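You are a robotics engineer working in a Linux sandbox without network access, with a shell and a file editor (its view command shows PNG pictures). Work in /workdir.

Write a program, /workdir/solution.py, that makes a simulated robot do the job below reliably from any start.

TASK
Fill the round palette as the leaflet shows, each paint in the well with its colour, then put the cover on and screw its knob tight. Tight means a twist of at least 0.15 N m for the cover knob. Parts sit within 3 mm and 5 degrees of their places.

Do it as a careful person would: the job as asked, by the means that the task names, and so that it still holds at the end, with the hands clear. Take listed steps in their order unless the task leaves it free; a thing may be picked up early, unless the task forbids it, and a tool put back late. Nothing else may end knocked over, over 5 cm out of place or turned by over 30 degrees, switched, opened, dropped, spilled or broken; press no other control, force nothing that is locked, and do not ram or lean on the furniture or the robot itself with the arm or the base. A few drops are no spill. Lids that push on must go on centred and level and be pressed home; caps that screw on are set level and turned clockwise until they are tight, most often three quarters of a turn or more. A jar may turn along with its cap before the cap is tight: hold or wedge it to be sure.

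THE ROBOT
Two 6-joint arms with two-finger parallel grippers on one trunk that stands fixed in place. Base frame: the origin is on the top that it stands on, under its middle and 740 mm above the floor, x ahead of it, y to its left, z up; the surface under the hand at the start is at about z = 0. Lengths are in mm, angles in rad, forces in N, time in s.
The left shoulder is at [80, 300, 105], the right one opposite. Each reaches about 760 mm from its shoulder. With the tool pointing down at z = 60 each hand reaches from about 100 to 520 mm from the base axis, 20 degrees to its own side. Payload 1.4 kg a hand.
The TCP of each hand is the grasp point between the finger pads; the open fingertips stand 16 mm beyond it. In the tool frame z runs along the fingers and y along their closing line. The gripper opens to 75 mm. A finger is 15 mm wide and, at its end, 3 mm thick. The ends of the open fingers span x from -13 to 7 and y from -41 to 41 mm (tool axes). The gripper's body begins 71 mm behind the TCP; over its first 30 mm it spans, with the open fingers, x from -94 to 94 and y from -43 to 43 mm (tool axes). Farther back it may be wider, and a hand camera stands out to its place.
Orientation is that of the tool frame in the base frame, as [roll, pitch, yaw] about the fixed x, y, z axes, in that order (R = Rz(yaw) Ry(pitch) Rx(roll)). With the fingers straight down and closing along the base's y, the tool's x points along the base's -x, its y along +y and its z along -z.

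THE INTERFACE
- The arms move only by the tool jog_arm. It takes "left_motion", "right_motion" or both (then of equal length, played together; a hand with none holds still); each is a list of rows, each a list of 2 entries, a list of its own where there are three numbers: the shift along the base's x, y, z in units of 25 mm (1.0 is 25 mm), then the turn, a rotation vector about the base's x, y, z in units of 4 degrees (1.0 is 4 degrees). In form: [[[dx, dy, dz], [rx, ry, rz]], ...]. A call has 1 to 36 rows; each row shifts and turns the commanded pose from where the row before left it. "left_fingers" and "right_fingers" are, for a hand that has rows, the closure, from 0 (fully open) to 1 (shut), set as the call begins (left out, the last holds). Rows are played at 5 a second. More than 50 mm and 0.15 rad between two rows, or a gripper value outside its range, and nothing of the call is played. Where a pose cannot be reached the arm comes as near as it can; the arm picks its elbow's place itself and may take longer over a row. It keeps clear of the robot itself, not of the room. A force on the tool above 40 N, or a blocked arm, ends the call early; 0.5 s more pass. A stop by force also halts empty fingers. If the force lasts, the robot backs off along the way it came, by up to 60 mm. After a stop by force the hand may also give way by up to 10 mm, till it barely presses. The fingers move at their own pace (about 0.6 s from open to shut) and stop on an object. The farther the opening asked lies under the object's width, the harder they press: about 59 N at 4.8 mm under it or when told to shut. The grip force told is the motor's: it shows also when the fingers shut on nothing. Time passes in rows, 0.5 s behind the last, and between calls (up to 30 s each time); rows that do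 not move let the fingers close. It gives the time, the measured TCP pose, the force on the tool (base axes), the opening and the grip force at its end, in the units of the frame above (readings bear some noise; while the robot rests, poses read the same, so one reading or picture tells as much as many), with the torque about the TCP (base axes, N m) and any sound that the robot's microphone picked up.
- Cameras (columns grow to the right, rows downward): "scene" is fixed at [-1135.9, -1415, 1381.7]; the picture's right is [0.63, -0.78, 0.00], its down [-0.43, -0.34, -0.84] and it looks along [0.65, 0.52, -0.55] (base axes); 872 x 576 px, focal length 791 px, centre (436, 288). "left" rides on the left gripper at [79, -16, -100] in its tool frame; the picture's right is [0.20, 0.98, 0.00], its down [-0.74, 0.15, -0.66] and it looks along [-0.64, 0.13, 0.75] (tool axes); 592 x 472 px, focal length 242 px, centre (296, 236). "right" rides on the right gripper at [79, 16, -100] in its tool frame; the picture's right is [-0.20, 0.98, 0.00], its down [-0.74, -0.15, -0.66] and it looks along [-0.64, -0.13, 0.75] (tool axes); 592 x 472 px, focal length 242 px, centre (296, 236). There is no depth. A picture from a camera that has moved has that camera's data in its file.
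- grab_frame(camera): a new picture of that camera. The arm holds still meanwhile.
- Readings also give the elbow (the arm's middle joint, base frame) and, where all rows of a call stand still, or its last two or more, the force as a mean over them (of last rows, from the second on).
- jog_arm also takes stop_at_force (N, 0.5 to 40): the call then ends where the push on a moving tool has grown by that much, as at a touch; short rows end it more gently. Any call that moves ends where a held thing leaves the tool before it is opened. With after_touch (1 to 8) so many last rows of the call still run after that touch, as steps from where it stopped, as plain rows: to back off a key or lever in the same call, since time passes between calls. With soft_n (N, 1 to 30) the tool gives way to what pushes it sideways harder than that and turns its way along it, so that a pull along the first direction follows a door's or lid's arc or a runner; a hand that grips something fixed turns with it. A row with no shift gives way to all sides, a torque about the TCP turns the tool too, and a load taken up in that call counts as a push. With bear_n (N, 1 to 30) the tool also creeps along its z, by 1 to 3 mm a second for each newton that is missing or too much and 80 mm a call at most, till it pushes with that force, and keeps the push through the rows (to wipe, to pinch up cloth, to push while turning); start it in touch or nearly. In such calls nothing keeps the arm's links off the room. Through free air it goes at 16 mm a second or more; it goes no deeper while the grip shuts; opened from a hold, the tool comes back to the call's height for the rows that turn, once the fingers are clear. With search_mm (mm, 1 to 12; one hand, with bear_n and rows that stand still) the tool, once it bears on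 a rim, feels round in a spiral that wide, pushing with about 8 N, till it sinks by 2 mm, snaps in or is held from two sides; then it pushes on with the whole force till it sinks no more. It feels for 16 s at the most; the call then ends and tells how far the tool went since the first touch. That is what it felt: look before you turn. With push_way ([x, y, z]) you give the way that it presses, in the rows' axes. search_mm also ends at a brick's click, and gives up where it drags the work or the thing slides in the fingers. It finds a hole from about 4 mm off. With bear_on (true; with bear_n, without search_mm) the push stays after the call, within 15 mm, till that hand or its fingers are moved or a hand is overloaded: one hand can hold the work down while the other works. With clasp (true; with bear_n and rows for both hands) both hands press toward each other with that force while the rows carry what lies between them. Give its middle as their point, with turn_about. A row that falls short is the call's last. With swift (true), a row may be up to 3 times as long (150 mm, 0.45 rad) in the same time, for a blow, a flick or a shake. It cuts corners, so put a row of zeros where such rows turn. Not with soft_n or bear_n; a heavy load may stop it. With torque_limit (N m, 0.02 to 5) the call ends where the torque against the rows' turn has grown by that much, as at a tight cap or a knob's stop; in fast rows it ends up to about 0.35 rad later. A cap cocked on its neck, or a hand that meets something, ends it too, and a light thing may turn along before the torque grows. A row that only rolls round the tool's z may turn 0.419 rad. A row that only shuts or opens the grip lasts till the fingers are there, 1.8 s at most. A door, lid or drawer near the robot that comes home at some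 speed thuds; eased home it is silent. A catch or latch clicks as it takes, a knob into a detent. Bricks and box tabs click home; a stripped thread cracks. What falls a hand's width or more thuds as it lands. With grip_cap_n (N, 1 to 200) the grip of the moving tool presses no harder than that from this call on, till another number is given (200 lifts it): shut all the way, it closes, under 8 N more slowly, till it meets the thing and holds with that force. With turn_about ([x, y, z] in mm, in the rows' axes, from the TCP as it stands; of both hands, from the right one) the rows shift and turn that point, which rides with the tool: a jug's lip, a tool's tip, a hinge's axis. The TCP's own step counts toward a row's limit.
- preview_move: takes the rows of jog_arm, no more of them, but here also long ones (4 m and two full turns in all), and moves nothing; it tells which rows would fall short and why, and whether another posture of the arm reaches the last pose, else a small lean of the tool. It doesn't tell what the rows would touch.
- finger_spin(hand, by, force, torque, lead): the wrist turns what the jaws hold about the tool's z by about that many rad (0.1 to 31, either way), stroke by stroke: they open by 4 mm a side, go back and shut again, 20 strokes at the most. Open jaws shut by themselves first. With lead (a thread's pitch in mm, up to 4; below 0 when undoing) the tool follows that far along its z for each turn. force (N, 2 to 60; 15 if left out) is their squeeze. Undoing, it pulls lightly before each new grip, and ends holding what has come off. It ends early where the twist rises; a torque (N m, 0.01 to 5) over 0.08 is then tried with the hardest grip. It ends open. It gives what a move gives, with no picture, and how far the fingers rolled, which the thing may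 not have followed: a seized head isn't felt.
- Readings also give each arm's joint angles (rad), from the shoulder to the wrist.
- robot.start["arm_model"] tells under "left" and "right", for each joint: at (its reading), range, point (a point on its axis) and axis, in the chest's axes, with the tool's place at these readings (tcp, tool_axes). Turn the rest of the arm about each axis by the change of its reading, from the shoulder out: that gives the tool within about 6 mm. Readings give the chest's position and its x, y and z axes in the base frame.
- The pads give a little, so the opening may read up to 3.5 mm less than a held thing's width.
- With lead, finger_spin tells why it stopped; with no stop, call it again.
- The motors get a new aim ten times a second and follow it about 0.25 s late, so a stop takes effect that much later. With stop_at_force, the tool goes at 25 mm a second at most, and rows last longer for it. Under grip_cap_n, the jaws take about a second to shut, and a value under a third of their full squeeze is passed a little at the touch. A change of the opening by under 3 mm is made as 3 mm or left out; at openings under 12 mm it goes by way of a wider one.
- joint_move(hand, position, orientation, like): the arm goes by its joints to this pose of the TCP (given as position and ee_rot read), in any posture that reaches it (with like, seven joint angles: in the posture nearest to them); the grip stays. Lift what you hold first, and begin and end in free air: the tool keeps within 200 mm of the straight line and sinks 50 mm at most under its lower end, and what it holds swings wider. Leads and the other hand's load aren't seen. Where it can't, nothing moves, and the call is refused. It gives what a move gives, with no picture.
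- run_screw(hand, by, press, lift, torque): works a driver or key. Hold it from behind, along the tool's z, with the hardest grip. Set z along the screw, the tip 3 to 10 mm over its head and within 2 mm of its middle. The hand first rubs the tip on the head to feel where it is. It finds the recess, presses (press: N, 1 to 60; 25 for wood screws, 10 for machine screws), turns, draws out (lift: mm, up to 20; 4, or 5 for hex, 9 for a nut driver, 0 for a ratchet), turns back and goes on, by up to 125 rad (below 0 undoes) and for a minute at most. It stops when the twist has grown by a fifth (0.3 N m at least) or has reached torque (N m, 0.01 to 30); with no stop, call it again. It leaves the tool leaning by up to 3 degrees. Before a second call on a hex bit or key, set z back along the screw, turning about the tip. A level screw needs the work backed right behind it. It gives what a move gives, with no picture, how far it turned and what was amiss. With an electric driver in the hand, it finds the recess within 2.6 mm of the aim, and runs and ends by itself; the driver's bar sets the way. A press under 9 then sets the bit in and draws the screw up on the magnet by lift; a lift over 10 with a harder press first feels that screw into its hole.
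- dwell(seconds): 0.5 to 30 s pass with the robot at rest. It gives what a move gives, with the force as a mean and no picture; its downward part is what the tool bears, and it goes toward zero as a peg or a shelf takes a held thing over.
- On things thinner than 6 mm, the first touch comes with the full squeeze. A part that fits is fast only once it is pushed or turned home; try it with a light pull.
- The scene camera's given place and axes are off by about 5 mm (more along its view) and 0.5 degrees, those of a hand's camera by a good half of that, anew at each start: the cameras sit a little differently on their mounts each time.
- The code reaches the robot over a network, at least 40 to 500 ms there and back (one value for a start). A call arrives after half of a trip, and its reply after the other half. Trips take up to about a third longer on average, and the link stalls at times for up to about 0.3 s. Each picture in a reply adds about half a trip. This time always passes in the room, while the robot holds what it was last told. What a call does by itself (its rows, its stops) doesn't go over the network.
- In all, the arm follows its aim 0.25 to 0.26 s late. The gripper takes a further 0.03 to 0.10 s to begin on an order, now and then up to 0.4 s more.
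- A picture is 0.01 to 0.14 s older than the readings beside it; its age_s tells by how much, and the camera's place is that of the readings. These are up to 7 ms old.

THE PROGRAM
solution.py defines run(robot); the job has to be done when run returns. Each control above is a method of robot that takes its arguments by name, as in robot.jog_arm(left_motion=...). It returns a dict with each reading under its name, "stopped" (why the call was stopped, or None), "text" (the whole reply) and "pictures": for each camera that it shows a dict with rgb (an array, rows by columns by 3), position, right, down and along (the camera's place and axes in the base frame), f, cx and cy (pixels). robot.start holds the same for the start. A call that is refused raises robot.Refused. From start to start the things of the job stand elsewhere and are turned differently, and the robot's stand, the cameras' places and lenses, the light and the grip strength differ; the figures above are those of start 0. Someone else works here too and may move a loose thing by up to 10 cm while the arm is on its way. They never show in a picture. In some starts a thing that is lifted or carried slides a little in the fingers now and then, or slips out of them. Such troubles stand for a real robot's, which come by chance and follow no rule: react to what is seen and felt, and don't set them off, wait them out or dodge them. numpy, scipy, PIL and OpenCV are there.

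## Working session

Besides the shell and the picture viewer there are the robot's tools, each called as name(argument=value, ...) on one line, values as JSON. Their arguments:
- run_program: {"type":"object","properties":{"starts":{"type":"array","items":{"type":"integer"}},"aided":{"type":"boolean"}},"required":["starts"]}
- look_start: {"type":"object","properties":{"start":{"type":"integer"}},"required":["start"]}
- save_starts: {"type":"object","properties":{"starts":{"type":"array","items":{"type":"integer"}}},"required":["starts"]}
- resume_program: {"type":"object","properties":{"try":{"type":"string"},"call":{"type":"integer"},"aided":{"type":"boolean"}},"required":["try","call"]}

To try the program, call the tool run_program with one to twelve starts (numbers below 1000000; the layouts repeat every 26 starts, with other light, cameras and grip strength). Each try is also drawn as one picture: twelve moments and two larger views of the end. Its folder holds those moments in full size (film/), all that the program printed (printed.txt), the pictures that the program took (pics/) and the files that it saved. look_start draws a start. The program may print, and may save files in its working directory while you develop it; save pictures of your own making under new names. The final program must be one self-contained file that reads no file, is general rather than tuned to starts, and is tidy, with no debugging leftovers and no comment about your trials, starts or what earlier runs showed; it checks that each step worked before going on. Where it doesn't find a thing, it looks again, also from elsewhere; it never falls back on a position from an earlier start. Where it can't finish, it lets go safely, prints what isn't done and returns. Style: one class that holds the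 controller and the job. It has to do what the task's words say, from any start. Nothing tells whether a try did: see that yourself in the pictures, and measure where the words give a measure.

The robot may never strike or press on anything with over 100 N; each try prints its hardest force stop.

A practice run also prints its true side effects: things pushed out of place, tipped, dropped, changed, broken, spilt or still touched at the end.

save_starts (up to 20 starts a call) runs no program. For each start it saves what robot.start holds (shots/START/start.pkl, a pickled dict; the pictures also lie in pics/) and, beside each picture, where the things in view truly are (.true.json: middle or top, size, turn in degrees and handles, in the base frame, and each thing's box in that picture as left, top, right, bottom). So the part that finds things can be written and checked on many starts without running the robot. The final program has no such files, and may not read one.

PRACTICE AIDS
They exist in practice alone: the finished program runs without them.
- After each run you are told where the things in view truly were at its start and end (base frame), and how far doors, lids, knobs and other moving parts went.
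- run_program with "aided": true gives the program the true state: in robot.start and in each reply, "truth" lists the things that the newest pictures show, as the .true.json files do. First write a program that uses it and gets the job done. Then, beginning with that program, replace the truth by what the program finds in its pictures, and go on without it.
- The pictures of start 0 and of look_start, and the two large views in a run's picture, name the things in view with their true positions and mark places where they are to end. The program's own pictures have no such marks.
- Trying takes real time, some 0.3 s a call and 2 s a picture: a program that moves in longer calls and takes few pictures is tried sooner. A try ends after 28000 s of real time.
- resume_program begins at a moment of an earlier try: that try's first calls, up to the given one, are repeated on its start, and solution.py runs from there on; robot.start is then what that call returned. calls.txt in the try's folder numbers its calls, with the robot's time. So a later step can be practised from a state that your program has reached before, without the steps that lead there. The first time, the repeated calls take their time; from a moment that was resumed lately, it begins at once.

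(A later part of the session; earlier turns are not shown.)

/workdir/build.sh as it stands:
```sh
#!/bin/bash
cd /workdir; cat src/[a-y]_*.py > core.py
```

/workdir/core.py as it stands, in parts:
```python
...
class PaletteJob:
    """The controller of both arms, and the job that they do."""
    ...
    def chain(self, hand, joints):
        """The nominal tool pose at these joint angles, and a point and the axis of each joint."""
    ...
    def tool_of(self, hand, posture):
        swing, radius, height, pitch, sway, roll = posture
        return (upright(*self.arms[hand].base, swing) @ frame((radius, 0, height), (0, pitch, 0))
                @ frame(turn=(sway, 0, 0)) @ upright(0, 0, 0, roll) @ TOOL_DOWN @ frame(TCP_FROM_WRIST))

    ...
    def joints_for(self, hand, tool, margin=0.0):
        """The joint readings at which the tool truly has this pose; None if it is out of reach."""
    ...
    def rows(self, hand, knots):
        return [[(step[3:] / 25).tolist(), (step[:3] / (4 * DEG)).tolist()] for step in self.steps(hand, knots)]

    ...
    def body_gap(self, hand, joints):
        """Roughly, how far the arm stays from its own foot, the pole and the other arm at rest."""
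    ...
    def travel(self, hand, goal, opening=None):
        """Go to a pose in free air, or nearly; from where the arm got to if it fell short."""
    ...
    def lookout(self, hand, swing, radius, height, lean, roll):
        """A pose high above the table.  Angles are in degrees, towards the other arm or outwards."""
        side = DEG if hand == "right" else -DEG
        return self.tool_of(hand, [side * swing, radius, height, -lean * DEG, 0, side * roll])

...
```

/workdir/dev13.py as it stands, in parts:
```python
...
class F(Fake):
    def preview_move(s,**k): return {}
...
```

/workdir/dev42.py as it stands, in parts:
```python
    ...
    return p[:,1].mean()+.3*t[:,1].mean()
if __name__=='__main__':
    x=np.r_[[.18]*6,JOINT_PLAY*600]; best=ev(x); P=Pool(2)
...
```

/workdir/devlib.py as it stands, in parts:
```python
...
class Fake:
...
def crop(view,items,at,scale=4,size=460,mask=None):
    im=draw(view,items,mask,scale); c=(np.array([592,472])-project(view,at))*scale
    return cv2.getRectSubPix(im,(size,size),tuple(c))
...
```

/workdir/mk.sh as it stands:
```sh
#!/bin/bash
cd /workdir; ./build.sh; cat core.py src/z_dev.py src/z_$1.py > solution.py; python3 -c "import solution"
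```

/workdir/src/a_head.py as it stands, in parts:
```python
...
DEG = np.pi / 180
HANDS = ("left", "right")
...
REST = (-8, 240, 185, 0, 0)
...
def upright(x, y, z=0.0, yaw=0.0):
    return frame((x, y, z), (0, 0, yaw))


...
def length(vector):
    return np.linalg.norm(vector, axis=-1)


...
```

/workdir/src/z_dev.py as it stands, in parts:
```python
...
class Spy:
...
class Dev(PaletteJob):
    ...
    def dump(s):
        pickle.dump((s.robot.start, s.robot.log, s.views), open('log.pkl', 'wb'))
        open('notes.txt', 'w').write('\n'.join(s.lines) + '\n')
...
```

run_program(starts=[39,40,31,34,49], aided=true)

```text
start 39: the program ran to its end; ended at 1090 s after 503 calls; force stops 0; side effects: none; picture: runs/019_start39/film.png
truly, at the start (base frame, mm): round palette middle [341.0, -200.0, 35.0], turned -95.0 degrees; blue paint pan middle [284.0, -17.0, 10.0], turned -16.0 degrees; red paint pan middle [408.0, -21.0, 10.0], turned 4.0 degrees; green paint pan middle [474.0, -21.0, 10.0], turned 13.0 degrees; yellow paint pan middle [200.0, 60.0, 10.0], turned 21.0 degrees; purple paint pan middle [363.0, 72.0, 10.0], turned 4.0 degrees; orange paint pan middle [546.0, 79.0, 10.0], turned -27.0 degrees; teal paint pan middle [294.0, 147.0, 10.0], turned 8.0 degrees; pink paint pan middle [387.0, 198.0, 10.0], turned -5.0 degrees; black paint pot middle [264.0, -405.0, 10.0], turned -101.0 degrees; brown paint pot middle [172.0, -415.0, 10.0], turned -100.0 degrees; palette cover middle [414.0, -454.0, 18.0], turned -90.0 degrees; cover knob middle [426.0, 64.0, 9.0], turned -58.0 degrees; palette leaflet middle [646.0, -233.0, 133.0], turned -91.0 degrees; saucer middle [57.0, -535.0, 14.0], turned -90.0 degrees
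truly, at the end (base frame, mm): round palette middle [421.0, -180.0, 35.0], turned -94.0 degrees; blue paint pan middle [372.0, -124.0, 22.0], turned 131.0 degrees; green paint pan middle [477.0, -132.0, 22.0], turned 41.0 degrees; purple paint pan middle [347.0, -175.0, 22.0], turned 176.0 degrees; teal paint pan middle [425.0, -107.0, 22.0], turned 86.0 degrees; pink paint pan middle [365.0, -228.0, 22.0], turned -139.0 degrees; grey paint pot middle [434.0, -206.0, 22.0], turned 133.0 degrees; black paint pot middle [437.0, -157.0, 22.0], turned -14.0 degrees; brown paint pot middle [392.0, -179.0, 22.0], turned -13.0 degrees; palette cover middle [420.0, -181.0, 39.0], turned -55.0 degrees; cover knob middle [421.0, -180.0, 66.0], turned 12.0 degrees; saucer middle [57.0, -535.0, 14.0], turned -90.0 degrees; palette leaflet middle [646.0, -233.0, 133.0], turned -91.0 degrees; unfinished study middle [82.0, -680.0, 33.0], turned -90.0 degrees; panel rest middle [82.0, -680.0, 14.0], turned -90.0 degrees
the purple pan: it does not go into its seat
The palette is filled, its cover is on and the knob is tight.

start 40: the program ran to its end; ended at 921 s after 471 calls; force stops 0; side effects: none; picture: runs/019_start40/film.png
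truly, at the start (base frame, mm): round palette middle [359.0, -185.0, 35.0], turned -91.0 degrees; blue paint pan middle [191.0, -109.0, 10.0], turned 12.0 degrees; red paint pan middle [385.0, -15.0, 10.0], turned 1.0 degrees; green paint pan middle [495.0, -18.0, 10.0], turned -5.0 degrees; yellow paint pan middle [320.0, 31.0, 10.0], turned 7.0 degrees; purple paint pan middle [383.0, 77.0, 10.0], turned 2.0 degrees; orange paint pan middle [512.0, 92.0, 10.0], turned -24.0 degrees; teal paint pan middle [264.0, 166.0, 10.0], turned -45.0 degrees; pink paint pan middle [412.0, 196.0, 10.0], turned -3.0 degrees; grey paint pot middle [184.0, -371.0, 10.0], turned -107.0 degrees; black paint pot middle [216.0, -423.0, 10.0], turned -97.0 degrees; brown paint pot middle [227.0, -528.0, 10.0], turned -64.0 degrees; palette cover middle [404.0, -485.0, 18.0], turned -86.0 degrees; cover knob middle [566.0, 181.0, 9.0], turned -60.0 degrees; palette leaflet middle [646.0, -208.0, 133.0], turned -89.0 degrees; saucer middle [57.0, -535.0, 14.0], turned -90.0 degrees
truly, at the end (base frame, mm): round palette middle [359.0, -185.0, 35.0], turned -91.0 degrees; blue paint pan middle [307.0, -132.0, 22.0], turned 134.0 degrees; red paint pan middle [358.0, -258.0, 22.0], turned -91.0 degrees; green paint pan middle [413.0, -134.0, 22.0], turned 44.0 degrees; yellow paint pan middle [433.0, -186.0, 22.0], turned -1.0 degrees; purple paint pan middle [285.0, -184.0, 22.0], turned 179.0 degrees; teal paint pan middle [360.0, -111.0, 22.0], turned 89.0 degrees; pink paint pan middle [306.0, -236.0, 22.0], turned -136.0 degrees; grey paint pot middle [373.0, -209.0, 22.0], turned -85.0 degrees; black paint pot middle [374.0, -161.0, 22.0], turned 1.0 degrees; brown paint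 pot middle [331.0, -185.0, 22.0], turned -18.0 degrees; palette cover middle [359.0, -186.0, 39.0], turned -40.0 degrees; cover knob middle [359.0, -185.0, 66.0], turned -68.0 degrees; saucer middle [57.0, -535.0, 14.0], turned -90.0 degrees; palette leaflet middle [646.0, -208.0, 133.0], turned -89.0 degrees; unfinished study middle [82.0, -680.0, 33.0], turned -90.0 degrees
The palette is filled, its cover is on and the knob is tight.

start 31: the program ran to its end; ended at 806 s after 1008 calls; force stops 0; side effects: none; picture: runs/019_start31/film.png
truly, at the start (base frame, mm): round palette middle [260.0, -113.0, 35.0], turned -87.0 degrees; blue paint pan middle [90.0, -15.0, 10.0], turned -18.0 degrees; red paint pan middle [164.0, 63.0, 10.0], turned -9.0 degrees; green paint pan middle [375.0, 77.0, 10.0], turned 25.0 degrees; yellow paint pan middle [233.0, 65.0, 10.0], turned 0.0 degrees; purple paint pan middle [232.0, 170.0, 10.0], turned -2.0 degrees; orange paint pan middle [340.0, 173.0, 10.0], turned -13.0 degrees; teal paint pan middle [173.0, 159.0, 10.0], turned 3.0 degrees; pink paint pan middle [188.0, 271.0, 10.0], turned -33.0 degrees; grey paint pot middle [61.0, -174.0, 10.0], turned -73.0 degrees; black paint pot middle [163.0, -313.0, 10.0], turned -99.0 degrees; brown paint pot middle [123.0, -372.0, 10.0], turned -114.0 degrees; palette cover middle [360.0, -401.0, 18.0], turned -72.0 degrees; cover knob middle [406.0, 295.0, 9.0], turned -72.0 degrees; palette leaflet middle [526.0, 9.0, 133.0], turned -89.0 degrees
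truly, at the end (base frame, mm): round palette middle [216.0, -165.0, 35.0], turned -89.0 degrees; blue paint pan middle [74.0, -69.0, 10.0], turned -52.0 degrees; red paint pan middle [218.0, -238.0, 22.0], turned -89.0 degrees; green paint pan middle [267.0, -111.0, 22.0], turned 46.0 degrees; yellow paint pan middle [290.0, -163.0, 22.0], turned 1.0 degrees; purple paint pan middle [232.0, 170.0, 10.0], turned -2.0 degrees; orange paint pan middle [269.0, -216.0, 22.0], turned -43.0 degrees; teal paint pan middle [214.0, -90.0, 22.0], turned 91.0 degrees; pink paint pan middle [165.0, -218.0, 22.0], turned -134.0 degrees; grey paint pot middle [231.0, -188.0, 22.0], turned -127.0 degrees; black paint pot middle [229.0, -140.0, 22.0], turned 108.0 degrees; palette cover middle [360.0, -401.0, 18.0], turned -72.0 degrees; cover knob middle [406.0, 295.0, 9.0], turned -72.0 degrees; saucer middle [-43.0, -435.0, 14.0], turned -90.0 degrees; unfinished study middle [-18.0, -580.0, 33.0], turned -90.0 degrees; palette leaflet middle [526.0, 9.0, 133.0], turned -89.0 degrees
the blue pan: something is in the hand's way
the blue pan: something is in the hand's way
the blue pan: the fingers did not close on it
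the blue pan: there is no way to take it and bring it to its seat
the blue pan: something is in the hand's way
Not done: the blue pan, the purple pan, the cover, the knob (something is in the hand's way).

start 34: the program ran to its end; ended at 482 s after 446 calls; force stops 0; side effects: none; picture: runs/019_start34/film.png
truly, at the start (base frame, mm): round palette middle [246.0, -48.0, 35.0], turned -95.0 degrees; blue paint pan middle [68.0, 110.0, 10.0], turned -23.0 degrees; red paint pan middle [260.0, 127.0, 10.0], turned -3.0 degrees; green paint pan middle [323.0, 135.0, 10.0], turned 12.0 degrees; yellow paint pan middle [129.0, 218.0, 10.0], turned 15.0 degrees; purple paint pan middle [252.0, 217.0, 10.0], turned 6.0 degrees; orange paint pan middle [398.0, 219.0, 10.0], turned 11.0 degrees; teal paint pan middle [171.0, 339.0, 10.0], turned 7.0 degrees; pink paint pan middle [242.0, 312.0, 10.0], turned -11.0 degrees; grey paint pot middle [76.0, -100.0, 10.0], turned -112.0 degrees; black paint pot middle [55.0, -153.0, 10.0], turned -61.0 degrees; brown paint pot middle [-33.0, -248.0, 10.0], turned -84.0 degrees; palette cover middle [256.0, -314.0, 18.0], turned -89.0 degrees; cover knob middle [332.0, 304.0, 9.0], turned -92.0 degrees; palette leaflet middle [488.0, -50.0, 133.0], turned -90.0 degrees
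truly, at the end (base frame, mm): round palette middle [246.0, -48.0, 35.0], turned -95.0 degrees; blue paint pan middle [68.0, 110.0, 10.0], turned -23.0 degrees; red paint pan middle [239.0, -121.0, 22.0], turned -94.0 degrees; green paint pan middle [323.0, 135.0, 10.0], turned 12.0 degrees; yellow paint pan middle [129.0, 218.0, 10.0], turned 15.0 degrees; purple paint pan middle [252.0, 217.0, 10.0], turned 6.0 degrees; orange paint pan middle [294.0, -104.0, 22.0], turned -50.0 degrees; teal paint pan middle [171.0, 339.0, 10.0], turned 7.0 degrees; pink paint pan middle [190.0, -96.0, 22.0], turned -140.0 degrees; grey paint pot middle [259.0, -74.0, 22.0], turned 151.0 degrees; black paint pot middle [263.0, -25.0, 22.0], turned -172.0 degrees; brown paint pot middle [218.0, -46.0, 22.0], turned 0.0 degrees; palette cover middle [256.0, -314.0, 18.0], turned -89.0 degrees; cover knob middle [332.0, 304.0, 9.0], turned -92.0 degrees; palette leaflet middle [488.0, -50.0, 133.0], turned -90.0 degrees; saucer middle [-93.0, -385.0, 14.0], turned -90.0 degrees
the yellow pan: there is no way to take it and bring it to its seat
the yellow pan: the left arm fell short
the yellow pan: something is in the hand's way
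the yellow pan: the left arm fell short
the yellow pan: the left arm fell short
Not done: the yellow pan, the green pan, the teal pan, the blue pan, the purple pan, the cover, the knob (the left arm fell short).

start 49: the program ran to its end; ended at 1051 s after 607 calls; force stops 0; side effects: none; picture: runs/019_start49/film.png
truly, at the start (base frame, mm): round palette middle [385.0, -196.0, 35.0], turned -87.0 degrees; blue paint pan middle [187.0, -142.0, 10.0], turned -37.0 degrees; red paint pan middle [363.0, -21.0, 10.0], turned 14.0 degrees; green paint pan middle [426.0, -14.0, 10.0], turned -3.0 degrees; yellow paint pan middle [252.0, 7.0, 10.0], turned 39.0 degrees; purple paint pan middle [385.0, 77.0, 10.0], turned 6.0 degrees; orange paint pan middle [490.0, -24.0, 10.0], turned 0.0 degrees; teal paint pan middle [216.0, 180.0, 10.0], turned -45.0 degrees; pink paint pan middle [348.0, 184.0, 10.0], turned -20.0 degrees; grey paint pot middle [223.0, -319.0, 10.0], turned -74.0 degrees; black paint pot middle [151.0, -331.0, 10.0], turned -75.0 degrees; brown paint pot middle [190.0, -470.0, 10.0], turned -122.0 degrees; palette cover middle [405.0, -460.0, 18.0], turned -89.0 degrees; cover knob middle [589.0, 54.0, 9.0], turned -69.0 degrees; palette leaflet middle [638.0, -204.0, 133.0], turned -90.0 degrees; saucer middle [57.0, -535.0, 14.0], turned -90.0 degrees
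truly, at the end (base frame, mm): round palette middle [385.0, -196.0, 35.0], turned -87.0 degrees; blue paint pan middle [330.0, -147.0, 22.0], turned 138.0 degrees; red paint pan middle [389.0, -269.0, 22.0], turned -87.0 degrees; green paint pan middle [435.0, -141.0, 22.0], turned 48.0 degrees; yellow paint pan middle [459.0, -192.0, 22.0], turned 3.0 degrees; purple paint pan middle [312.0, -199.0, 22.0], turned -177.0 degrees; orange paint pan middle [440.0, -246.0, 22.0], turned -42.0 degrees; teal paint pan middle [380.0, -122.0, 22.0], turned 93.0 degrees; pink paint pan middle [336.0, -250.0, 22.0], turned -132.0 degrees; grey paint pot middle [401.0, -219.0, 22.0], turned -81.0 degrees; black paint pot middle [398.0, -171.0, 22.0], turned 89.0 degrees; brown paint pot middle [356.0, -197.0, 22.0], turned -60.0 degrees; palette cover middle [385.0, -196.0, 39.0], turned -44.0 degrees; cover knob middle [589.0, 54.0, 9.0], turned -69.0 degrees; saucer middle [57.0, -535.0, 14.0], turned -90.0 degrees; palette leaflet middle [638.0, -204.0, 133.0], turned -90.0 degrees
the knob: it could not be taken
the knob: something is in the hand's way
the knob: it could not be taken
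the knob: it could not be taken
the knob: it could not be taken
Not done: the knob (it could not be taken).
```

```bash
cd /workdir && for s in 39 40; do echo == $s; grep -E '!!|plan orange|load orange' runs/019_start$s/notes.txt | cut -c1-220 | head -34; done
```

```text
== 39
[135 t=260] plan orange left [-3.12  0.   22.17] yaw 90.0 lean 12.0 at [546.58  74.89   0.  ] yaw -27.1 lean 0.0 0.2s lw 224 room 11
[149 t=287] !! load orange True rot [2.77 1.41 1.24] pos [ 1.4   1.18 -1.48] q 1.00 w 40.0 SLID ([545.0, 79.0, 39.0], -27.0, 1)
[151 t=293] load orange True rot [-0.07  0.05  0.08] pos [ 0.13 -0.08  0.  ] q 1.00 w 39.9  ([185.0, -33.0, 40.0], -132.0, 3)
[154 t=299] plan orange right [ 0.   0.  25.5] yaw 90.0 lean 0.0 at [180. -40.   0.] yaw -135.0 lean 0.0 0.0s lw 73 room 20
[164 t=317] load orange True rot [-0.04  0.14 -0.08] pos [ 0.01 -0.2   0.02] q 1.00 w 37.7  ([186.0, -40.0, 34.0], -133.0, 1)
[166 t=322] load orange True rot [-0.04  0.09  0.13] pos [-0.16  0.13  0.01] q 1.00 w 37.7  ([470.0, -230.0, 64.0], -49.0, 1)
[168 t=326] load orange True rot [-0.03  0.03 -0.09] pos [ 0.03  0.04 -0.  ] q 0.98 w 37.7  ([472.0, -236.0, 36.0], -48.0, 0)
[170 t=332] load orange True rot [-0.02  0.04 -0.08] pos [ 0.02  0.02 -0.  ] q 0.98 w 37.7  ([472.0, -239.0, 31.0], -49.0, 2)
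[170 t=332] !! gauge orange rot [-0.02  0.04 -0.08] pos [-0.81 -0.17  1.17] ([472.0, -239.0, 31.0], -49.0, 2)
[173 t=337] load orange True rot [ 0.01 -0.22  0.04] pos [ 0.14 -0.15 -0.05] q 0.87 w 37.7  ([470.0, -237.0, 37.0], -49.0, 0)
[318 t=630] !! gauge purple rot [-0.03 -0.02 -0.04] pos [-0.25 -0.03  0.33] ([350.0, -174.0, 31.0], 176.0, 0)
[323 t=640] !! gauge purple rot [ 0.02 -0.05  0.22] pos [-1.11 -0.25  1.41] ([350.0, -172.0, 32.0], 174.0, 1)
[328 t=651] !! gauge purple rot [ 0.05 -0.2  -0.06] pos [ 0.05  0.04 -0.21] ([349.0, -170.0, 31.0], 176.0, 1)
[333 t=662] !! gauge purple rot [-0.   -0.03  0.18] pos [-0.11 -0.04  0.1 ] ([349.0, -170.0, 31.0], 176.0, 2)
[338 t=673] !! gauge purple rot [-0.   -0.03 -0.02] pos [-0.45 -0.07  0.55] ([353.0, -172.0, 31.0], 176.0, 1)
[343 t=684] !! gauge purple rot [ 0.01 -0.07 -0.23] pos [ 0.01  0.08 -0.03] ([352.0, -172.0, 31.0], 176.0, 2)
[348 t=695] !! gauge purple rot [ 0.02 -0.01 -0.08] pos [ 0.22  0.05 -0.32] ([350.0, -170.0, 31.0], 176.0, 2)
[353 t=706] !! gauge purple rot [ 0.02  0.04 -0.06] pos [ 0.1   0.03 -0.13] ([349.0, -170.0, 31.0], 176.0, 2)
[356 t=711] !! recover purple ([349.0, -171.0, 36.0], 176.0, 3)
[359 t=715] !! recovered [259.44 -37.87   0.  ] yaw 29.5 lean 0.0 ([350.0, -171.0, 87.0], 176.0, 3)
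[367 t=728] !! gauge purple rot [-0. -0.  0.] pos [ 0.03  0.01 -0.05] ([348.0, -173.0, 30.0], 177.0, 1)
[372 t=739] !! gauge purple rot [-0.05  0.01  0.01] pos [-0.06 -0.06  0.11] ([348.0, -170.0, 30.0], 177.0, 2)
[377 t=750] !! gauge purple rot [-0.02  0.01 -0.1 ] pos [ 2.49  0.58 -3.48] ([348.0, -170.0, 30.0], 177.0, 2)
[422 t=840] !! gauge knob rot [ 0.04 -0.01 -0.  ] pos [ 0.73  0.26 -1.03] ([418.0, -175.0, 79.0], 31.0, 1)
[491 t=1066] !! takes twist True friction 0.045 read 0.44
== 40
[44 t=80] !! gauge black rot [ 0.01 -0.02 -0.01] pos [ 1.34  0.27 -1.83] ([372.0, -163.0, 31.0], 2.0, 1)
[140 t=252] plan orange left [-1.57  0.   22.42] yaw -90.0 lean 6.0 at [517.24  85.24   0.  ] yaw -24.8 lean 0.0 0.2s lw 223 room 14
[154 t=276] load orange True rot [-0.09 -0.04 -0.58] pos [-0.12 -1.   -0.01] q 0.98 w 38.9  ([509.0, 93.0, 35.0], -24.0, 0)
[156 t=280] load orange True rot [0.06 0.11 0.2 ] pos [ 0.14 -0.08  0.01] q 1.00 w 38.9  ([175.0, 28.0, 42.0], 16.0, 1)
[159 t=286] plan orange right [ 0.   0.  25.5] yaw 90.0 lean 0.0 at [180.  20.   0.] yaw 15.0 lean 0.0 0.0s lw 62 room 20
[169 t=304] load orange True rot [ 0.01 -0.22 -0.  ] pos [ 0.03 -0.2  -0.05] q 1.00 w 37.9  ([178.0, 22.0, 32.0], 16.0, 1)
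[171 t=308] load orange True rot [-0.04 -0.08 -0.15] pos [ 0.04 -0.01 -0.02] q 1.00 w 37.9  ([410.0, -235.0, 66.0], -45.0, 1)
[173 t=311] load orange True rot [-0.02 -0.13  0.09] pos [-0.06 -0.02 -0.04] q 1.00 w 37.9  ([410.0, -238.0, 36.0], -46.0, 0)
[390 t=689] !! gauge knob rot [-0.05 -0.02  0.  ] pos [ 1.12  0.2  -1.54] ([356.0, -178.0, 79.0], -49.0, 1)
[459 t=898] !! takes twist True friction 0.05 read 0.36
```

```bash
cd /workdir && echo == 49; sed -n '/checkpoint knob/,$p' runs/019_start49/notes.txt | cut -c1-200 | head -30; echo == 34; sed -n '/checkpoint yellow/,$p' runs/019_start34/notes.txt | cut -c1-170 | grep -v hindrance | head -30;  sed -n '/checkpoint yellow/,$p' runs/019_start34/notes.txt | grep hindrance | head -24; echo == 31;  sed -n '/checkpoint blue/,$p' runs/019_start31/notes.txt | cut -c1-170 | grep -v hindrance | head -30
```

```text
== 49
[366 t=635] checkpoint knob
[366 t=635] plan knob left [-4.82  8.35 18.99] yaw -60.0 lean 40.0 at [590.91  41.77   0.  ] yaw -2.5 lean 0.0 0.2s lw 242 room 13
[369 t=642] survey ['knob']
[371 t=645] plan knob left [-4.82  8.35 18.99] yaw -60.0 lean 40.0 at [604.32  37.87   0.  ] yaw 0.2 lean 0.0 0.2s lw 238 room 12
[374 t=652] settle rot [ 0.16  0.43 -0.  ] pos [-1.33  0.23 -4.72]
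[375 t=652] survey ['knob']
[377 t=656] plan knob left [-4.82  8.35 18.99] yaw -60.0 lean 40.0 at [603.18  42.42   0.  ] yaw -0.1 lean 0.0 0.2s lw 242 room 13
[379 t=659] survey ['knob']
[381 t=663] plan knob left [-4.82  8.35 18.99] yaw -60.0 lean 40.0 at [608.98  39.19   0.  ] yaw -0.3 lean 0.0 0.2s lw 239 room 13
[383 t=667] survey ['knob']
[385 t=670] plan knob left [-6.82  6.82 18.99] yaw -45.0 lean 40.0 at [610.01  38.2    0.  ] yaw 0.1 lean 0.0 0.2s lw 237 room 3
[388 t=677] settle rot [ 0.15 -0.    0.12] pos [-0.76 -0.62 -2.13]
[389 t=677] survey ['knob']
[391 t=680] plan knob left [-4.82  8.35 18.99] yaw -60.0 lean 40.0 at [603.27  42.74   0.  ] yaw -0.2 lean 0.0 0.2s lw 241 room 13
[393 t=684] survey ['knob']
[395 t=688] plan knob left [-4.82  8.35 18.99] yaw -60.0 lean 40.0 at [608.43  39.96   0.  ] yaw -0.1 lean 0.0 0.2s lw 239 room 13
[397 t=691] survey ['knob']
[399 t=695] plan knob left [-4.82  8.35 18.99] yaw -60.0 lean 40.0 at [609.34  39.55   0.  ] yaw -0.7 lean 0.0 0.2s lw 238 room 13
[401 t=699] survey ['knob']
[403 t=702] plan knob left [-6.82  6.82 18.99] yaw -45.0 lean 40.0 at [611.26  37.92   0.  ] yaw -0.1 lean 0.0 0.2s lw 236 room 8
[405 t=706] plan knob left [-8.35  4.82 18.99] yaw -30.0 lean 40.0 at [586.04  48.55   0.  ] yaw -2.6 lean 0.0 0.2s lw 243 room 12
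[408 t=711] settle rot [ 0.16 -0.19 -0.15] pos [-0.04 -1.47 -0.09]
[409 t=711] survey ['knob']
[411 t=715] plan knob left [-8.35  4.82 18.99] yaw -30.0 lean 40.0 at [597.15  49.56   0.  ] yaw -0.1 lean 0.0 0.2s lw 243 room 10
[414 t=722] settle rot [ 0.25  0.17 -0.1 ] pos [ 0.76  0.75 -2.52]
[415 t=722] !! recover knob ([589.0, 54.0, 9.0], -69.0, 0)
[420 t=729] !! recovered None ([589.0, 54.0, 9.0], -69.0, 0)
[420 t=729] survey ['knob']
[422 t=732] plan knob left [-6.88  3.97 20.22] yaw -30.0 lean 32.0 at [585.9   68.85   0.  ] yaw -18.1 lean 0.0 0.2s lw 251 room 14
[424 t=735] survey ['knob']
== 34
[198 t=376] checkpoint yellow
[343 t=380] !! recover yellow ([129.0, 218.0, 10.0], 15.0, 0)
[348 t=421] !! recovered [138.03 217.7    0.  ] yaw 13.7 lean 0.0 ([129.0, 218.0, 10.0], 15.0, 0)
[368 t=421] plan yellow left [-17.58   0.    20.22] yaw 0.0 lean 32.0 at [138.03 217.7    0.  ] yaw 13.7 lean 0.0 4.3s lw 14 room 4
[369 t=429] !! play left the left arm fell short [131.4, 220.8, 102.1] 74.8
[370 t=430] !! play left the left arm fell short [131.3, 220.8, 102.1] 74.8
[370 t=430] !! recover yellow ([129.0, 218.0, 10.0], 15.0, 0)
[376 t=435] !! recovered [138.61 217.34   0.  ] yaw 13.7 lean 0.0 ([129.0, 218.0, 10.0], 15.0, 0)
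[397 t=435] plan yellow left [ 3.03 -6.06 20.88] yaw -90.0 lean 26.8 at [138.61 217.34   0.  ] yaw 13.7 lean 0.0 8.5s lw 15 room 9
[398 t=444] !! play left the left arm fell short [129.6, 220.4, 106.4] 55.9
[401 t=449] !! play left the left arm fell short [129.1, 219.9, 71.1] 55.9
[402 t=450] !! play left the left arm fell short [129.1, 219.9, 71.1] 55.9
[403 t=451] !! play left the left arm fell short [129.1, 219.9, 71.1] 55.9
[403 t=451] settle rot [0.2  0.37 2.25] pos [-5.6   0.76 22.88]
[403 t=451] !! recover yellow ([129.0, 218.0, 10.0], 15.0, 0)
[409 t=457] !! recovered [138.19 217.3    0.  ] yaw 13.7 lean 0.0 ([129.0, 218.0, 10.0], 15.0, 0)
[430 t=457] plan yellow left [-18.4   0.   21.2] yaw 0.0 lean 24.0 at [138.19 217.3    0.  ] yaw 13.7 lean 0.0 5.0s lw 10 room 15
[431 t=465] !! play left the left arm fell short [118.2, 224.5, 102.3] 74.8
[432 t=466] !! play left the left arm fell short [118.1, 224.5, 102.3] 74.8
[432 t=466] !! recover yellow ([129.0, 218.0, 10.0], 15.0, 0)
[436 t=470] !! play left the left arm fell short [117.9, 224.7, 102.2] 74.8
[200 t=380] hindrance left inf [-62.6  238.54  33.03  31.27   7.2  -11.66]
[201 t=380] hindrance left inf [-60.05 258.73  12.34  40.19   4.98 -14.4 ]
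[202 t=380] hindrance left inf [-58.75 242.87  32.14  32.37   3.71 -16.45]
[203 t=380] hindrance left inf [-61.4  219.69  50.33  23.28   5.99 -13.64]
[204 t=380] hindrance left inf [-55.07 247.87  29.45  34.18   0.36 -21.09]
[205 t=380] hindrance left inf [-57.09 224.68  49.4   24.65   2.15 -18.72]
[206 t=380] hindrance left inf [-56.72 262.96   9.77  41.73   1.9  -18.83]
[207 t=380] hindrance left inf [-53.   230.56  46.61  26.8   -1.49 -23.63]
[208 t=380] hindrance left inf [-66.56 234.98  32.14  30.91  10.78  -6.73]
[209 t=380] hindrance left inf [-54.93 204.6   63.79  17.09   0.23 -21.31]
[210 t=380] hindrance left inf [-65.88 215.74  49.4   22.76   9.97  -8.39]
[211 t=380] hindrance left inf [-50.39 211.51  60.93  19.66  -3.74 -26.53]
[212 t=380] hindrance left inf [-47.08 191.32  72.11  12.89  -6.52 -29.93]
[213 t=380] hindrance left inf [-70.43 212.91  46.61  23.13  14.    -2.97]
[214 t=380] hindrance left inf [-20.28 175.92  50.33  20.26 -13.15  31.65]
[215 t=380] hindrance left inf [-34.06 132.85  86.9    0.    -0.    47.79]
[216 t=380] hindrance left inf [-24.11 160.4   64.75  12.76  -9.73  36.75]
[217 t=380] hindrance left inf [-28.68 145.89  76.01   5.92  -5.39  42.13]
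[218 t=380] hindrance left inf [-17.19 191.47  33.03  28.2  -15.8   26.93]
[219 t=380] hindrance left inf [-43.07 117.58  88.26  -4.4    6.69  56.55]
[220 t=380] hindrance left inf [-63.5  254.95  13.2   39.3    8.17  -9.86]
[221 t=380] hindrance left inf [-62.6  238.54  33.03  31.27   7.2  -11.66]
[222 t=380] hindrance left inf [-60.05 258.73  12.34  40.19   4.98 -14.4 ]
[223 t=380] hindrance left inf [-58.75 242.87  32.14  32.37   3.71 -16.45]
== 31
[397 t=511] checkpoint blue
[408 t=511] plan blue right [ 1.55  4.13 21.84] yaw 90.0 lean 17.1 at [ 82.25 -14.49   0.  ] yaw -17.7 lean 0.0 2.1s lw 21 room 13
[411 t=518] !! play right the right arm fell short [88.4, -4.4, 64.0] 55.7
[412 t=518] !! play right the right arm fell short [88.3, -4.5, 63.9] 55.7
[413 t=519] !! play right the right arm fell short [88.3, -4.5, 63.8] 55.7
[413 t=519] settle rot [-0.27 -0.59 -1.1 ] pos [ 2.56  0.05 16.29]
[413 t=519] !! recover blue ([90.0, -15.0, 10.0], -18.0, 0)
[419 t=526] !! recovered [ 82.7  -14.02   0.  ] yaw -17.7 lean 0.0 ([90.0, -15.0, 10.0], -18.0, 0)
[496 t=555] plan blue left [ 3.03  6.06 20.88] yaw -90.0 lean 26.8 at [ 82.7  -14.02   0.  ] yaw -17.7 lean 0.0 17.6s lw 15 room 9
[500 t=563] !! play left the left arm fell short [84.2, -25.3, 64.3] 54.9
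[501 t=564] !! play left the left arm fell short [83.7, -25.2, 64.1] 54.9
[502 t=565] !! play left the left arm fell short [83.7, -25.2, 64.1] 54.9
[502 t=565] settle rot [-0.09 -0.34  0.68] pos [-0.35 -1.07 14.13]
[502 t=565] !! recover blue ([90.0, -15.0, 10.0], -18.0, 0)
[508 t=571] !! recovered [ 83.02 -14.24   0.  ] yaw -17.6 lean 0.0 ([90.0, -15.0, 10.0], -18.0, 0)
[581 t=596] plan blue left [-17.58   0.    20.22] yaw 0.0 lean 32.0 at [ 83.02 -14.24   0.  ] yaw -17.6 lean 0.0 16.1s lw -10 room 5
[584 t=603] settle rot [-0.26  0.63 -0.01] pos [-0.99  2.28 -4.85]
[586 t=607] settle rot [-1.28  0.17 -0.03] pos [ 0.18 -1.76  4.49]
[588 t=610] settle rot [-0.98  0.28 -0.11] pos [ 0.08 -1.8   4.21]
[590 t=614] settle rot [-0.92  0.28  0.17] pos [ 0.65 -2.23  4.45]
[593 t=618] !! recover blue ([76.0, -73.0, 14.0], -53.0, 14)
[600 t=624] !! recovered [ 81.95 -14.1    0.  ] yaw -17.8 lean 0.0 ([74.0, -69.0, 10.0], -52.0, 0)
[893 t=720] !! recover blue ([74.0, -69.0, 10.0], -52.0, 0)
[898 t=725] !! recovered [ 81.95 -14.1    0.  ] yaw -17.8 lean 0.0 ([74.0, -69.0, 10.0], -52.0, 0)
[977 t=750] plan blue right [-17.58   0.    20.22] yaw 0.0 lean 32.0 at [ 81.95 -14.1    0.  ] yaw -17.8 lean 0.0 17.1s lw -3 room 5
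[979 t=754] survey ['blue']
[988 t=772] !! slide right [10. 10.  0.] [ 211.93 -162.24    0.  ] yaw 35.5 lean 0.0
[992 t=782] settle rot [0.14 0.6  0.54] pos [-2.58  0.48 -4.55]
[994 t=786] settle rot [-0.07  0.25  0.21] pos [-0.78 -0.56 -1.74]
[996 t=789] settle rot [0.18 0.16 0.25] pos [-0.58  0.27 -0.99]
```

```bash
cd /workdir && ls runs/019_start34/ runs/019_start34/film | head -40; python3 -c "
from PIL import Image
a=Image.open('start0/pics/000_scene.png'); print(a.size)
a.crop((250,120,650,420)).resize((1200,900),Image.LANCZOS).save('tmp/b.png')"
```

```text
runs/019_start34/:
calls.txt
cp_black.pkl
cp_brown.pkl
cp_grey.pkl
cp_orange.pkl
cp_pink.pkl
cp_red.pkl
cp_yellow.pkl
film
film.png
log.pkl
notes.txt
pics
printed.txt
solution.py

runs/019_start34/film:
00_0s.png
01_31s.png
02_51s.png
03_78s.png
04_109s.png
05_136s.png
06_174s.png
07_207s.png
08_261s.png
09_333s.png
10_393s.png
11_482s.png
(872, 576)
```

View /workdir/tmp/b.png

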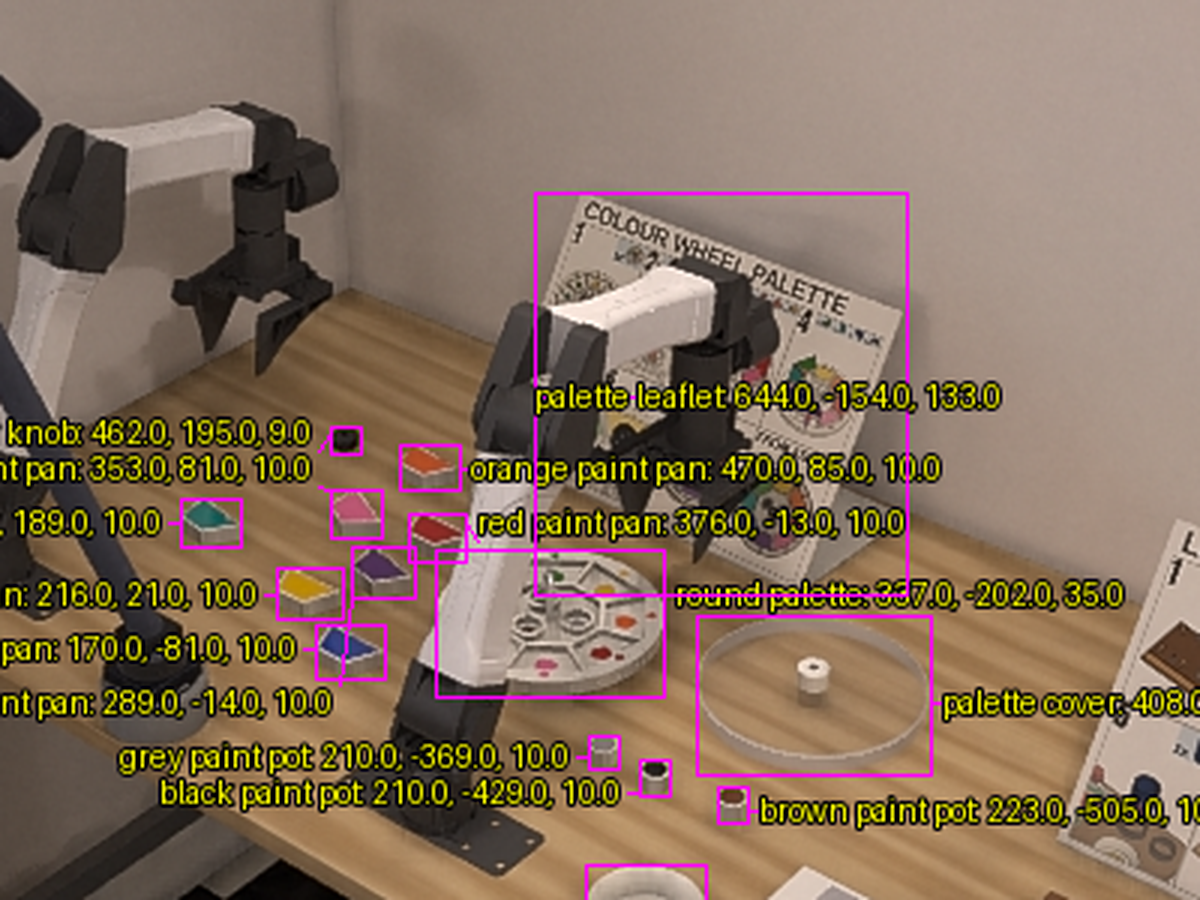

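```bash
cd /workdir && cat > src/z_exp9.py <<'E'
def run(robot):
    J = Dev(Spy(robot)); out = []; rng = np.random.default_rng(1)
    for h in HANDS:
        J.state[J.arms[h].states] = 0
    J.known['palette'] = upright(340, -200)
    J.travel('left', J.lookout('left', *REST), 75)
    def ray(h, tools, tag, w):
        js = []
        for t in tools:
            j = J.joints_for(h, t, 0.02)
            if j is None:
                if js: break
                continue
            js.append(j)
        if len(js) < 8 or J.body_gap(h, js[-1]) > 60: return
        try: r = robot.preview_move(**{h + '_motion': J.rows(h, js)}).get(f'{h} hand would fall short')
        except robot.Refused as e: return
        out.append((h, tag, w, np.array(js), r))
    def attitude():
        return rng.uniform(-12, 42) * DEG * (rng.random() < .7), rng.uniform(-28, 28) * DEG * (rng.random() < .6), rng.uniform(-112, 112) * DEG
    def at(h, p, pitch, sway, roll):
        q = p - J.arms[h].base; po = np.array([np.arctan2(q[1], q[0]), length(q[:2]), 100, pitch, sway, roll])
        for _ in range(12):
            e = p - J.tool_of(h, po)[:3, 3]; c, s = np.cos(po[0]), np.sin(po[0])
            po[:3] += [0.7 * (e[1] * c - e[0] * s) / max(po[1], 100), 0.7 * (e[0] * c + e[1] * s), e[2]]
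        return J.tool_of(h, po)
    for w in (44, 75):
        J.travel('right', J.lookout('right', 0, 260, 190, 0, 0), w); n = len(out)
        while len(out) < n + 450:
            p, s, r = attitude(); z = rng.choice([20, rng.uniform(15, 160)], p=[.3, .7]); sw = rng.uniform(-90, 60) * DEG * (rng.random() < .5)
            t = J.tool_of('right', [0, 200, 0, p, s, r])[:3, 3] - J.arms['right'].base
            ray('right', [J.tool_of('right', [sw, 200 - t[0] + rad, z - 105 - t[2], p, s, r]) for rad in np.linspace(225, 40, 36)], 'base', w)
        J.travel('right', J.lookout('right', 45, 330, 190, 0, 0), w); n = len(out)
        while len(out) < n + 300:
            p, s, r = attitude(); z = rng.choice([20, rng.uniform(15, 160)], p=[.3, .7]); y = rng.uniform(-130, 110)
            ray('right', [at('right', np.array([x, y, z]), p, s, r) for x in np.linspace(215, 5, 36)], 'pole', w)
    pickle.dump(out, open('rays.pkl', 'wb'))
    print(len(out), sum(o[4] is not None for o in out))
E
./mk.sh exp9
```

```text
(no output)
```

run_program(starts=[0], aided=true)

```text
start 0: the program ran to its end; ended at 118 s after 1505 calls; force stops 0; side effects: none; picture: runs/020_start0/film.png
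truly, at the start (base frame, mm): round palette middle [337.0, -202.0, 35.0], turned -99.0 degrees; blue paint pan middle [170.0, -81.0, 10.0], turned -1.0 degrees; red paint pan middle [376.0, -13.0, 10.0], turned -1.0 degrees; green paint pan middle [473.0, -15.0, 10.0], turned 12.0 degrees; yellow paint pan middle [216.0, 21.0, 10.0], turned 1.0 degrees; purple paint pan middle [289.0, -14.0, 10.0], turned -13.0 degrees; orange paint pan middle [470.0, 85.0, 10.0], turned -5.0 degrees; teal paint pan middle [245.0, 189.0, 10.0], turned -12.0 degrees; pink paint pan middle [353.0, 81.0, 10.0], turned -27.0 degrees; grey paint pot middle [210.0, -369.0, 10.0], turned -91.0 degrees; black paint pot middle [210.0, -429.0, 10.0], turned -61.0 degrees; brown paint pot middle [223.0, -505.0, 10.0], turned -103.0 degrees; palette cover middle [408.0, -466.0, 18.0], turned -92.0 degrees; cover knob middle [462.0, 195.0, 9.0], turned -96.0 degrees; palette leaflet middle [644.0, -154.0, 133.0], turned -92.0 degrees; saucer middle [57.0, -535.0, 14.0], turned -90.0 degrees
truly, at the end (base frame, mm): round palette middle [337.0, -202.0, 35.0], turned -99.0 degrees; blue paint pan middle [170.0, -81.0, 10.0], turned -1.0 degrees; red paint pan middle [376.0, -13.0, 10.0], turned -1.0 degrees; green paint pan middle [473.0, -15.0, 10.0], turned 12.0 degrees; yellow paint pan middle [216.0, 21.0, 10.0], turned 1.0 degrees; purple paint pan middle [289.0, -14.0, 10.0], turned -13.0 degrees; orange paint pan middle [470.0, 85.0, 10.0], turned -5.0 degrees; teal paint pan middle [245.0, 189.0, 10.0], turned -12.0 degrees; pink paint pan middle [353.0, 81.0, 10.0], turned -27.0 degrees; grey paint pot middle [210.0, -369.0, 10.0], turned -91.0 degrees; black paint pot middle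 [210.0, -429.0, 10.0], turned -61.0 degrees; brown paint pot middle [223.0, -505.0, 10.0], turned -103.0 degrees; palette cover middle [408.0, -466.0, 18.0], turned -92.0 degrees; cover knob middle [462.0, 195.0, 9.0], turned -96.0 degrees; palette leaflet middle [644.0, -154.0, 133.0], turned -92.0 degrees
1500 1318
```

```bash
cd /workdir && cat > dev48.py <<'E'
import re,collections
from devlib import *
J=PaletteJob(Fake(pickle.load(open('shots/0/start.pkl','rb'))))
out=pickle.load(open('runs/020_start0/rays.pkl','rb'))
c=collections.Counter(); D=[]
for h,tag,w,js,r in out:
    if not r: c[tag,w,'free']+=1; D.append((tag,w,js[-1],None,js)); continue
    k=int(re.search(r'\d+',r).group())-1
    why=re.search(r': (.*?); short by ([\d.]+) mm',r); c[tag,w,why.group(1),k==0]+=1
    if k>0 and 'body' in why.group(1):
        step=length((J.chain(h,js[k])[0]-J.chain(h,js[k-1])[0])[:3,3]); f=np.clip(1-float(why.group(2))/step,0,1)
        D.append((tag,w,js[k-1],js[k],js[:k],f))
for k in sorted(c,key=str): print(k,c[k])
pickle.dump(D,open('tmp/bound.pkl','wb'))
print(np.histogram([d[5] for d in D if d[3] is not None],bins=10,range=(0,1))[0])
for tag in('base','pole'):
  for w in (44,75):
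    g=[J.body_gap('right',(d[2]+d[3])/2) for d in D if d[3] is not None and d[0]==tag and d[1]==w]
    print(tag,w,np.percentile(g,[1,5,25,50,75,95,99]))
E
python3 dev48.py
```

```text
('base', 44, "the arm would meet the robot's body", False) 392
('base', 44, 'free') 56
('base', 44, 'joint 6 at its end (1 is at the shoulder)', True) 2
('base', 75, "the arm would meet the robot's body", False) 403
('base', 75, 'free') 44
('base', 75, 'joint 6 at its end (1 is at the shoulder)', True) 3
('pole', 44, "the arm would meet the robot's body", False) 251
('pole', 44, 'free') 48
('pole', 44, 'the arm would meet the other arm', False) 1
('pole', 75, "the arm would meet the robot's body", False) 264
('pole', 75, "the arm would meet the robot's body", True) 1
('pole', 75, 'free') 34
('pole', 75, 'joint 4 at its end (1 is at the shoulder)', True) 1
[858 108 108 103 104  29   0   0   0   0]
base 44 [-17.02 -13.76  -3.09   0.31   3.68  26.38  44.09]
base 75 [-20.09 -12.33  -0.84  11.84  15.99  40.66  58.84]
pole 44 [-70.57 -58.78 -38.62 -24.48  -8.38   8.16  16.25]
pole 75 [-60.92 -51.27 -32.08 -17.65   2.62  20.19  25.49]
```

```bash
cd /workdir && cat > dev49.py <<'E'
import sys
from devlib import *
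from scipy.optimize import least_squares
J=PaletteJob(Fake(pickle.load(open('shots/0/start.pkl','rb'))))
D=pickle.load(open('tmp/bound.pkl','rb')); base=J.arms['right'].base
def prep(js,ws):
    C=[J.chain('right',j) for j in js]
    return dict(T=np.array([c[0] for c in C]),P=np.array([c[1] for c in C]),A=np.array([c[2] for c in C]),w=np.array(ws,float),j=np.array(js))
def seg(p,a,b):
    d=b-a; t=(((p-a)*d).sum(-1)/(d*d).sum(-1)).clip(0,1); return length(p-a-t[...,None]*d)
def balls(x,S,nf,nb):
    F=x[:4*nf].reshape(nf,4); B=x[4*nf:4*(nf+nb)].reshape(nb,4); n=len(S['w'])
    L=[]
    for s in(-1,1):
        f=np.repeat(F[None,:,:3],n,0).copy(); f[...,1]=s*(f[...,1]+S['w'][:,None]/2); L.append(f)
    L.append(np.repeat(B[None,:,:3],n,0)); L=np.concatenate(L,1)
    return np.einsum('nij,nkj->nki',S['T'][:,:3,:3],L)+S['T'][:,None,:3,3],np.r_[F[:,3],F[:,3],B[:,3]]
NF,NB=3,2
def parts(x,S):
    p,r=balls(x,S,NF,NB); y=x[4*(NF+NB):]; P=S['P']; A=S['A']
    out=np.stack([np.cos(S['j'][:,0]),np.sin(S['j'][:,0]),0*S['w']],1); up=np.array([0,0,1.])
    foot=seg(p,base*[1,1,0],base*[1,1,0]+y[0]*up)-y[1]
    c=(P[:,1]+y[2]*out+y[3]*up)[:,None]; ax=A[:,1][:,None]
    sh=seg(p,c-y[4]*ax,c+y[4]*ax)-y[5]
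    ua=seg(p,P[:,1][:,None],P[:,2][:,None])-y[6]
    pf=seg(p,np.array([y[7],0,0]),np.array([y[7],0,y[8]]))-y[9]
    po=seg(p,np.array([y[10],0,0]),np.array([y[11],0,500]))-y[12]
    return np.stack([foot,sh,ua,pf,po],1)-r
def gap(x,S,t=1.0):
    g=parts(x,S).reshape(len(S['w']),-1); m=g.min(1); return m-t*np.log(np.exp(-(g-m[:,None])/t).sum(1)) if t else m
Bd=[d for d in D if d[3] is not None]
S=prep([d[2]+(d[3]-d[2])*(d[5]+0.25) for d in Bd],[d[1] for d in Bd]); tags=np.array([d[0] for d in Bd])
Fr=[d for d in D if d[3] is None]; SF=prep([d[2] for d in Fr],[d[1] for d in Fr])
x0=np.r_[0,3,8,8, -15,10,-30,22, -45,20,-62,26,  -20,0,-90,40, 70,12,-93,20,   50,40, 0,0,15,45, 35, 0,60,55, 0,-100,25.]
def res(x,t): return np.r_[gap(x,S,t),gap(x,SF,t).clip(None,0),0.03*(x-x0)]
if __name__=='__main__':
    x=x0
    for t in (6,3,1,0.3): x=least_squares(res,x,args=(t,),loss='soft_l1',f_scale=3).x
    print(x[:4*(NF+NB)].reshape(-1,4),x[4*(NF+NB):]); g=gap(x,S,0); pickle.dump(x,open('tmp/x.pkl','wb'))
    for tag in('base','pole'): print(tag,np.percentile(g[tags==tag],[1,5,25,50,75,95,99]))
    G=parts(x,S); k=G.reshape(len(g),-1).argmin(1); print(np.bincount(k,minlength=G[0].size).reshape(G[0].shape))
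E
python3 dev49.py
```

```text
[[  -3.96   -1.57   -6.98   17.39]
 [  -1.69   17.84  -60.14   14.75]
 [ -70.16    3.65  -64.85   29.57]
 [ -35.35    0.12  -79.32   49.64]
 [  84.55   18.36 -115.88   18.51]] [  38.2    44.52  -13.2    -2.34    0.     56.34   40.19   -5.27   34.63   52.99   39.11 -161.45   19.87]
base [-7.62 -5.31 -2.29 -0.31  2.63 26.37 49.63]
pole [-9.91 -6.43 -2.48  0.17  2.56  8.46 23.94]
[[ 19   0   3   6   1   1   0   0]
 [ 48 153  86  30 124  80  30  91]
 [  0   1   0   0   0   0   0 125]
 [ 22   0  31  70  20  80   0   3]
 [ 12   0  42  32  12  99   2  87]]
```

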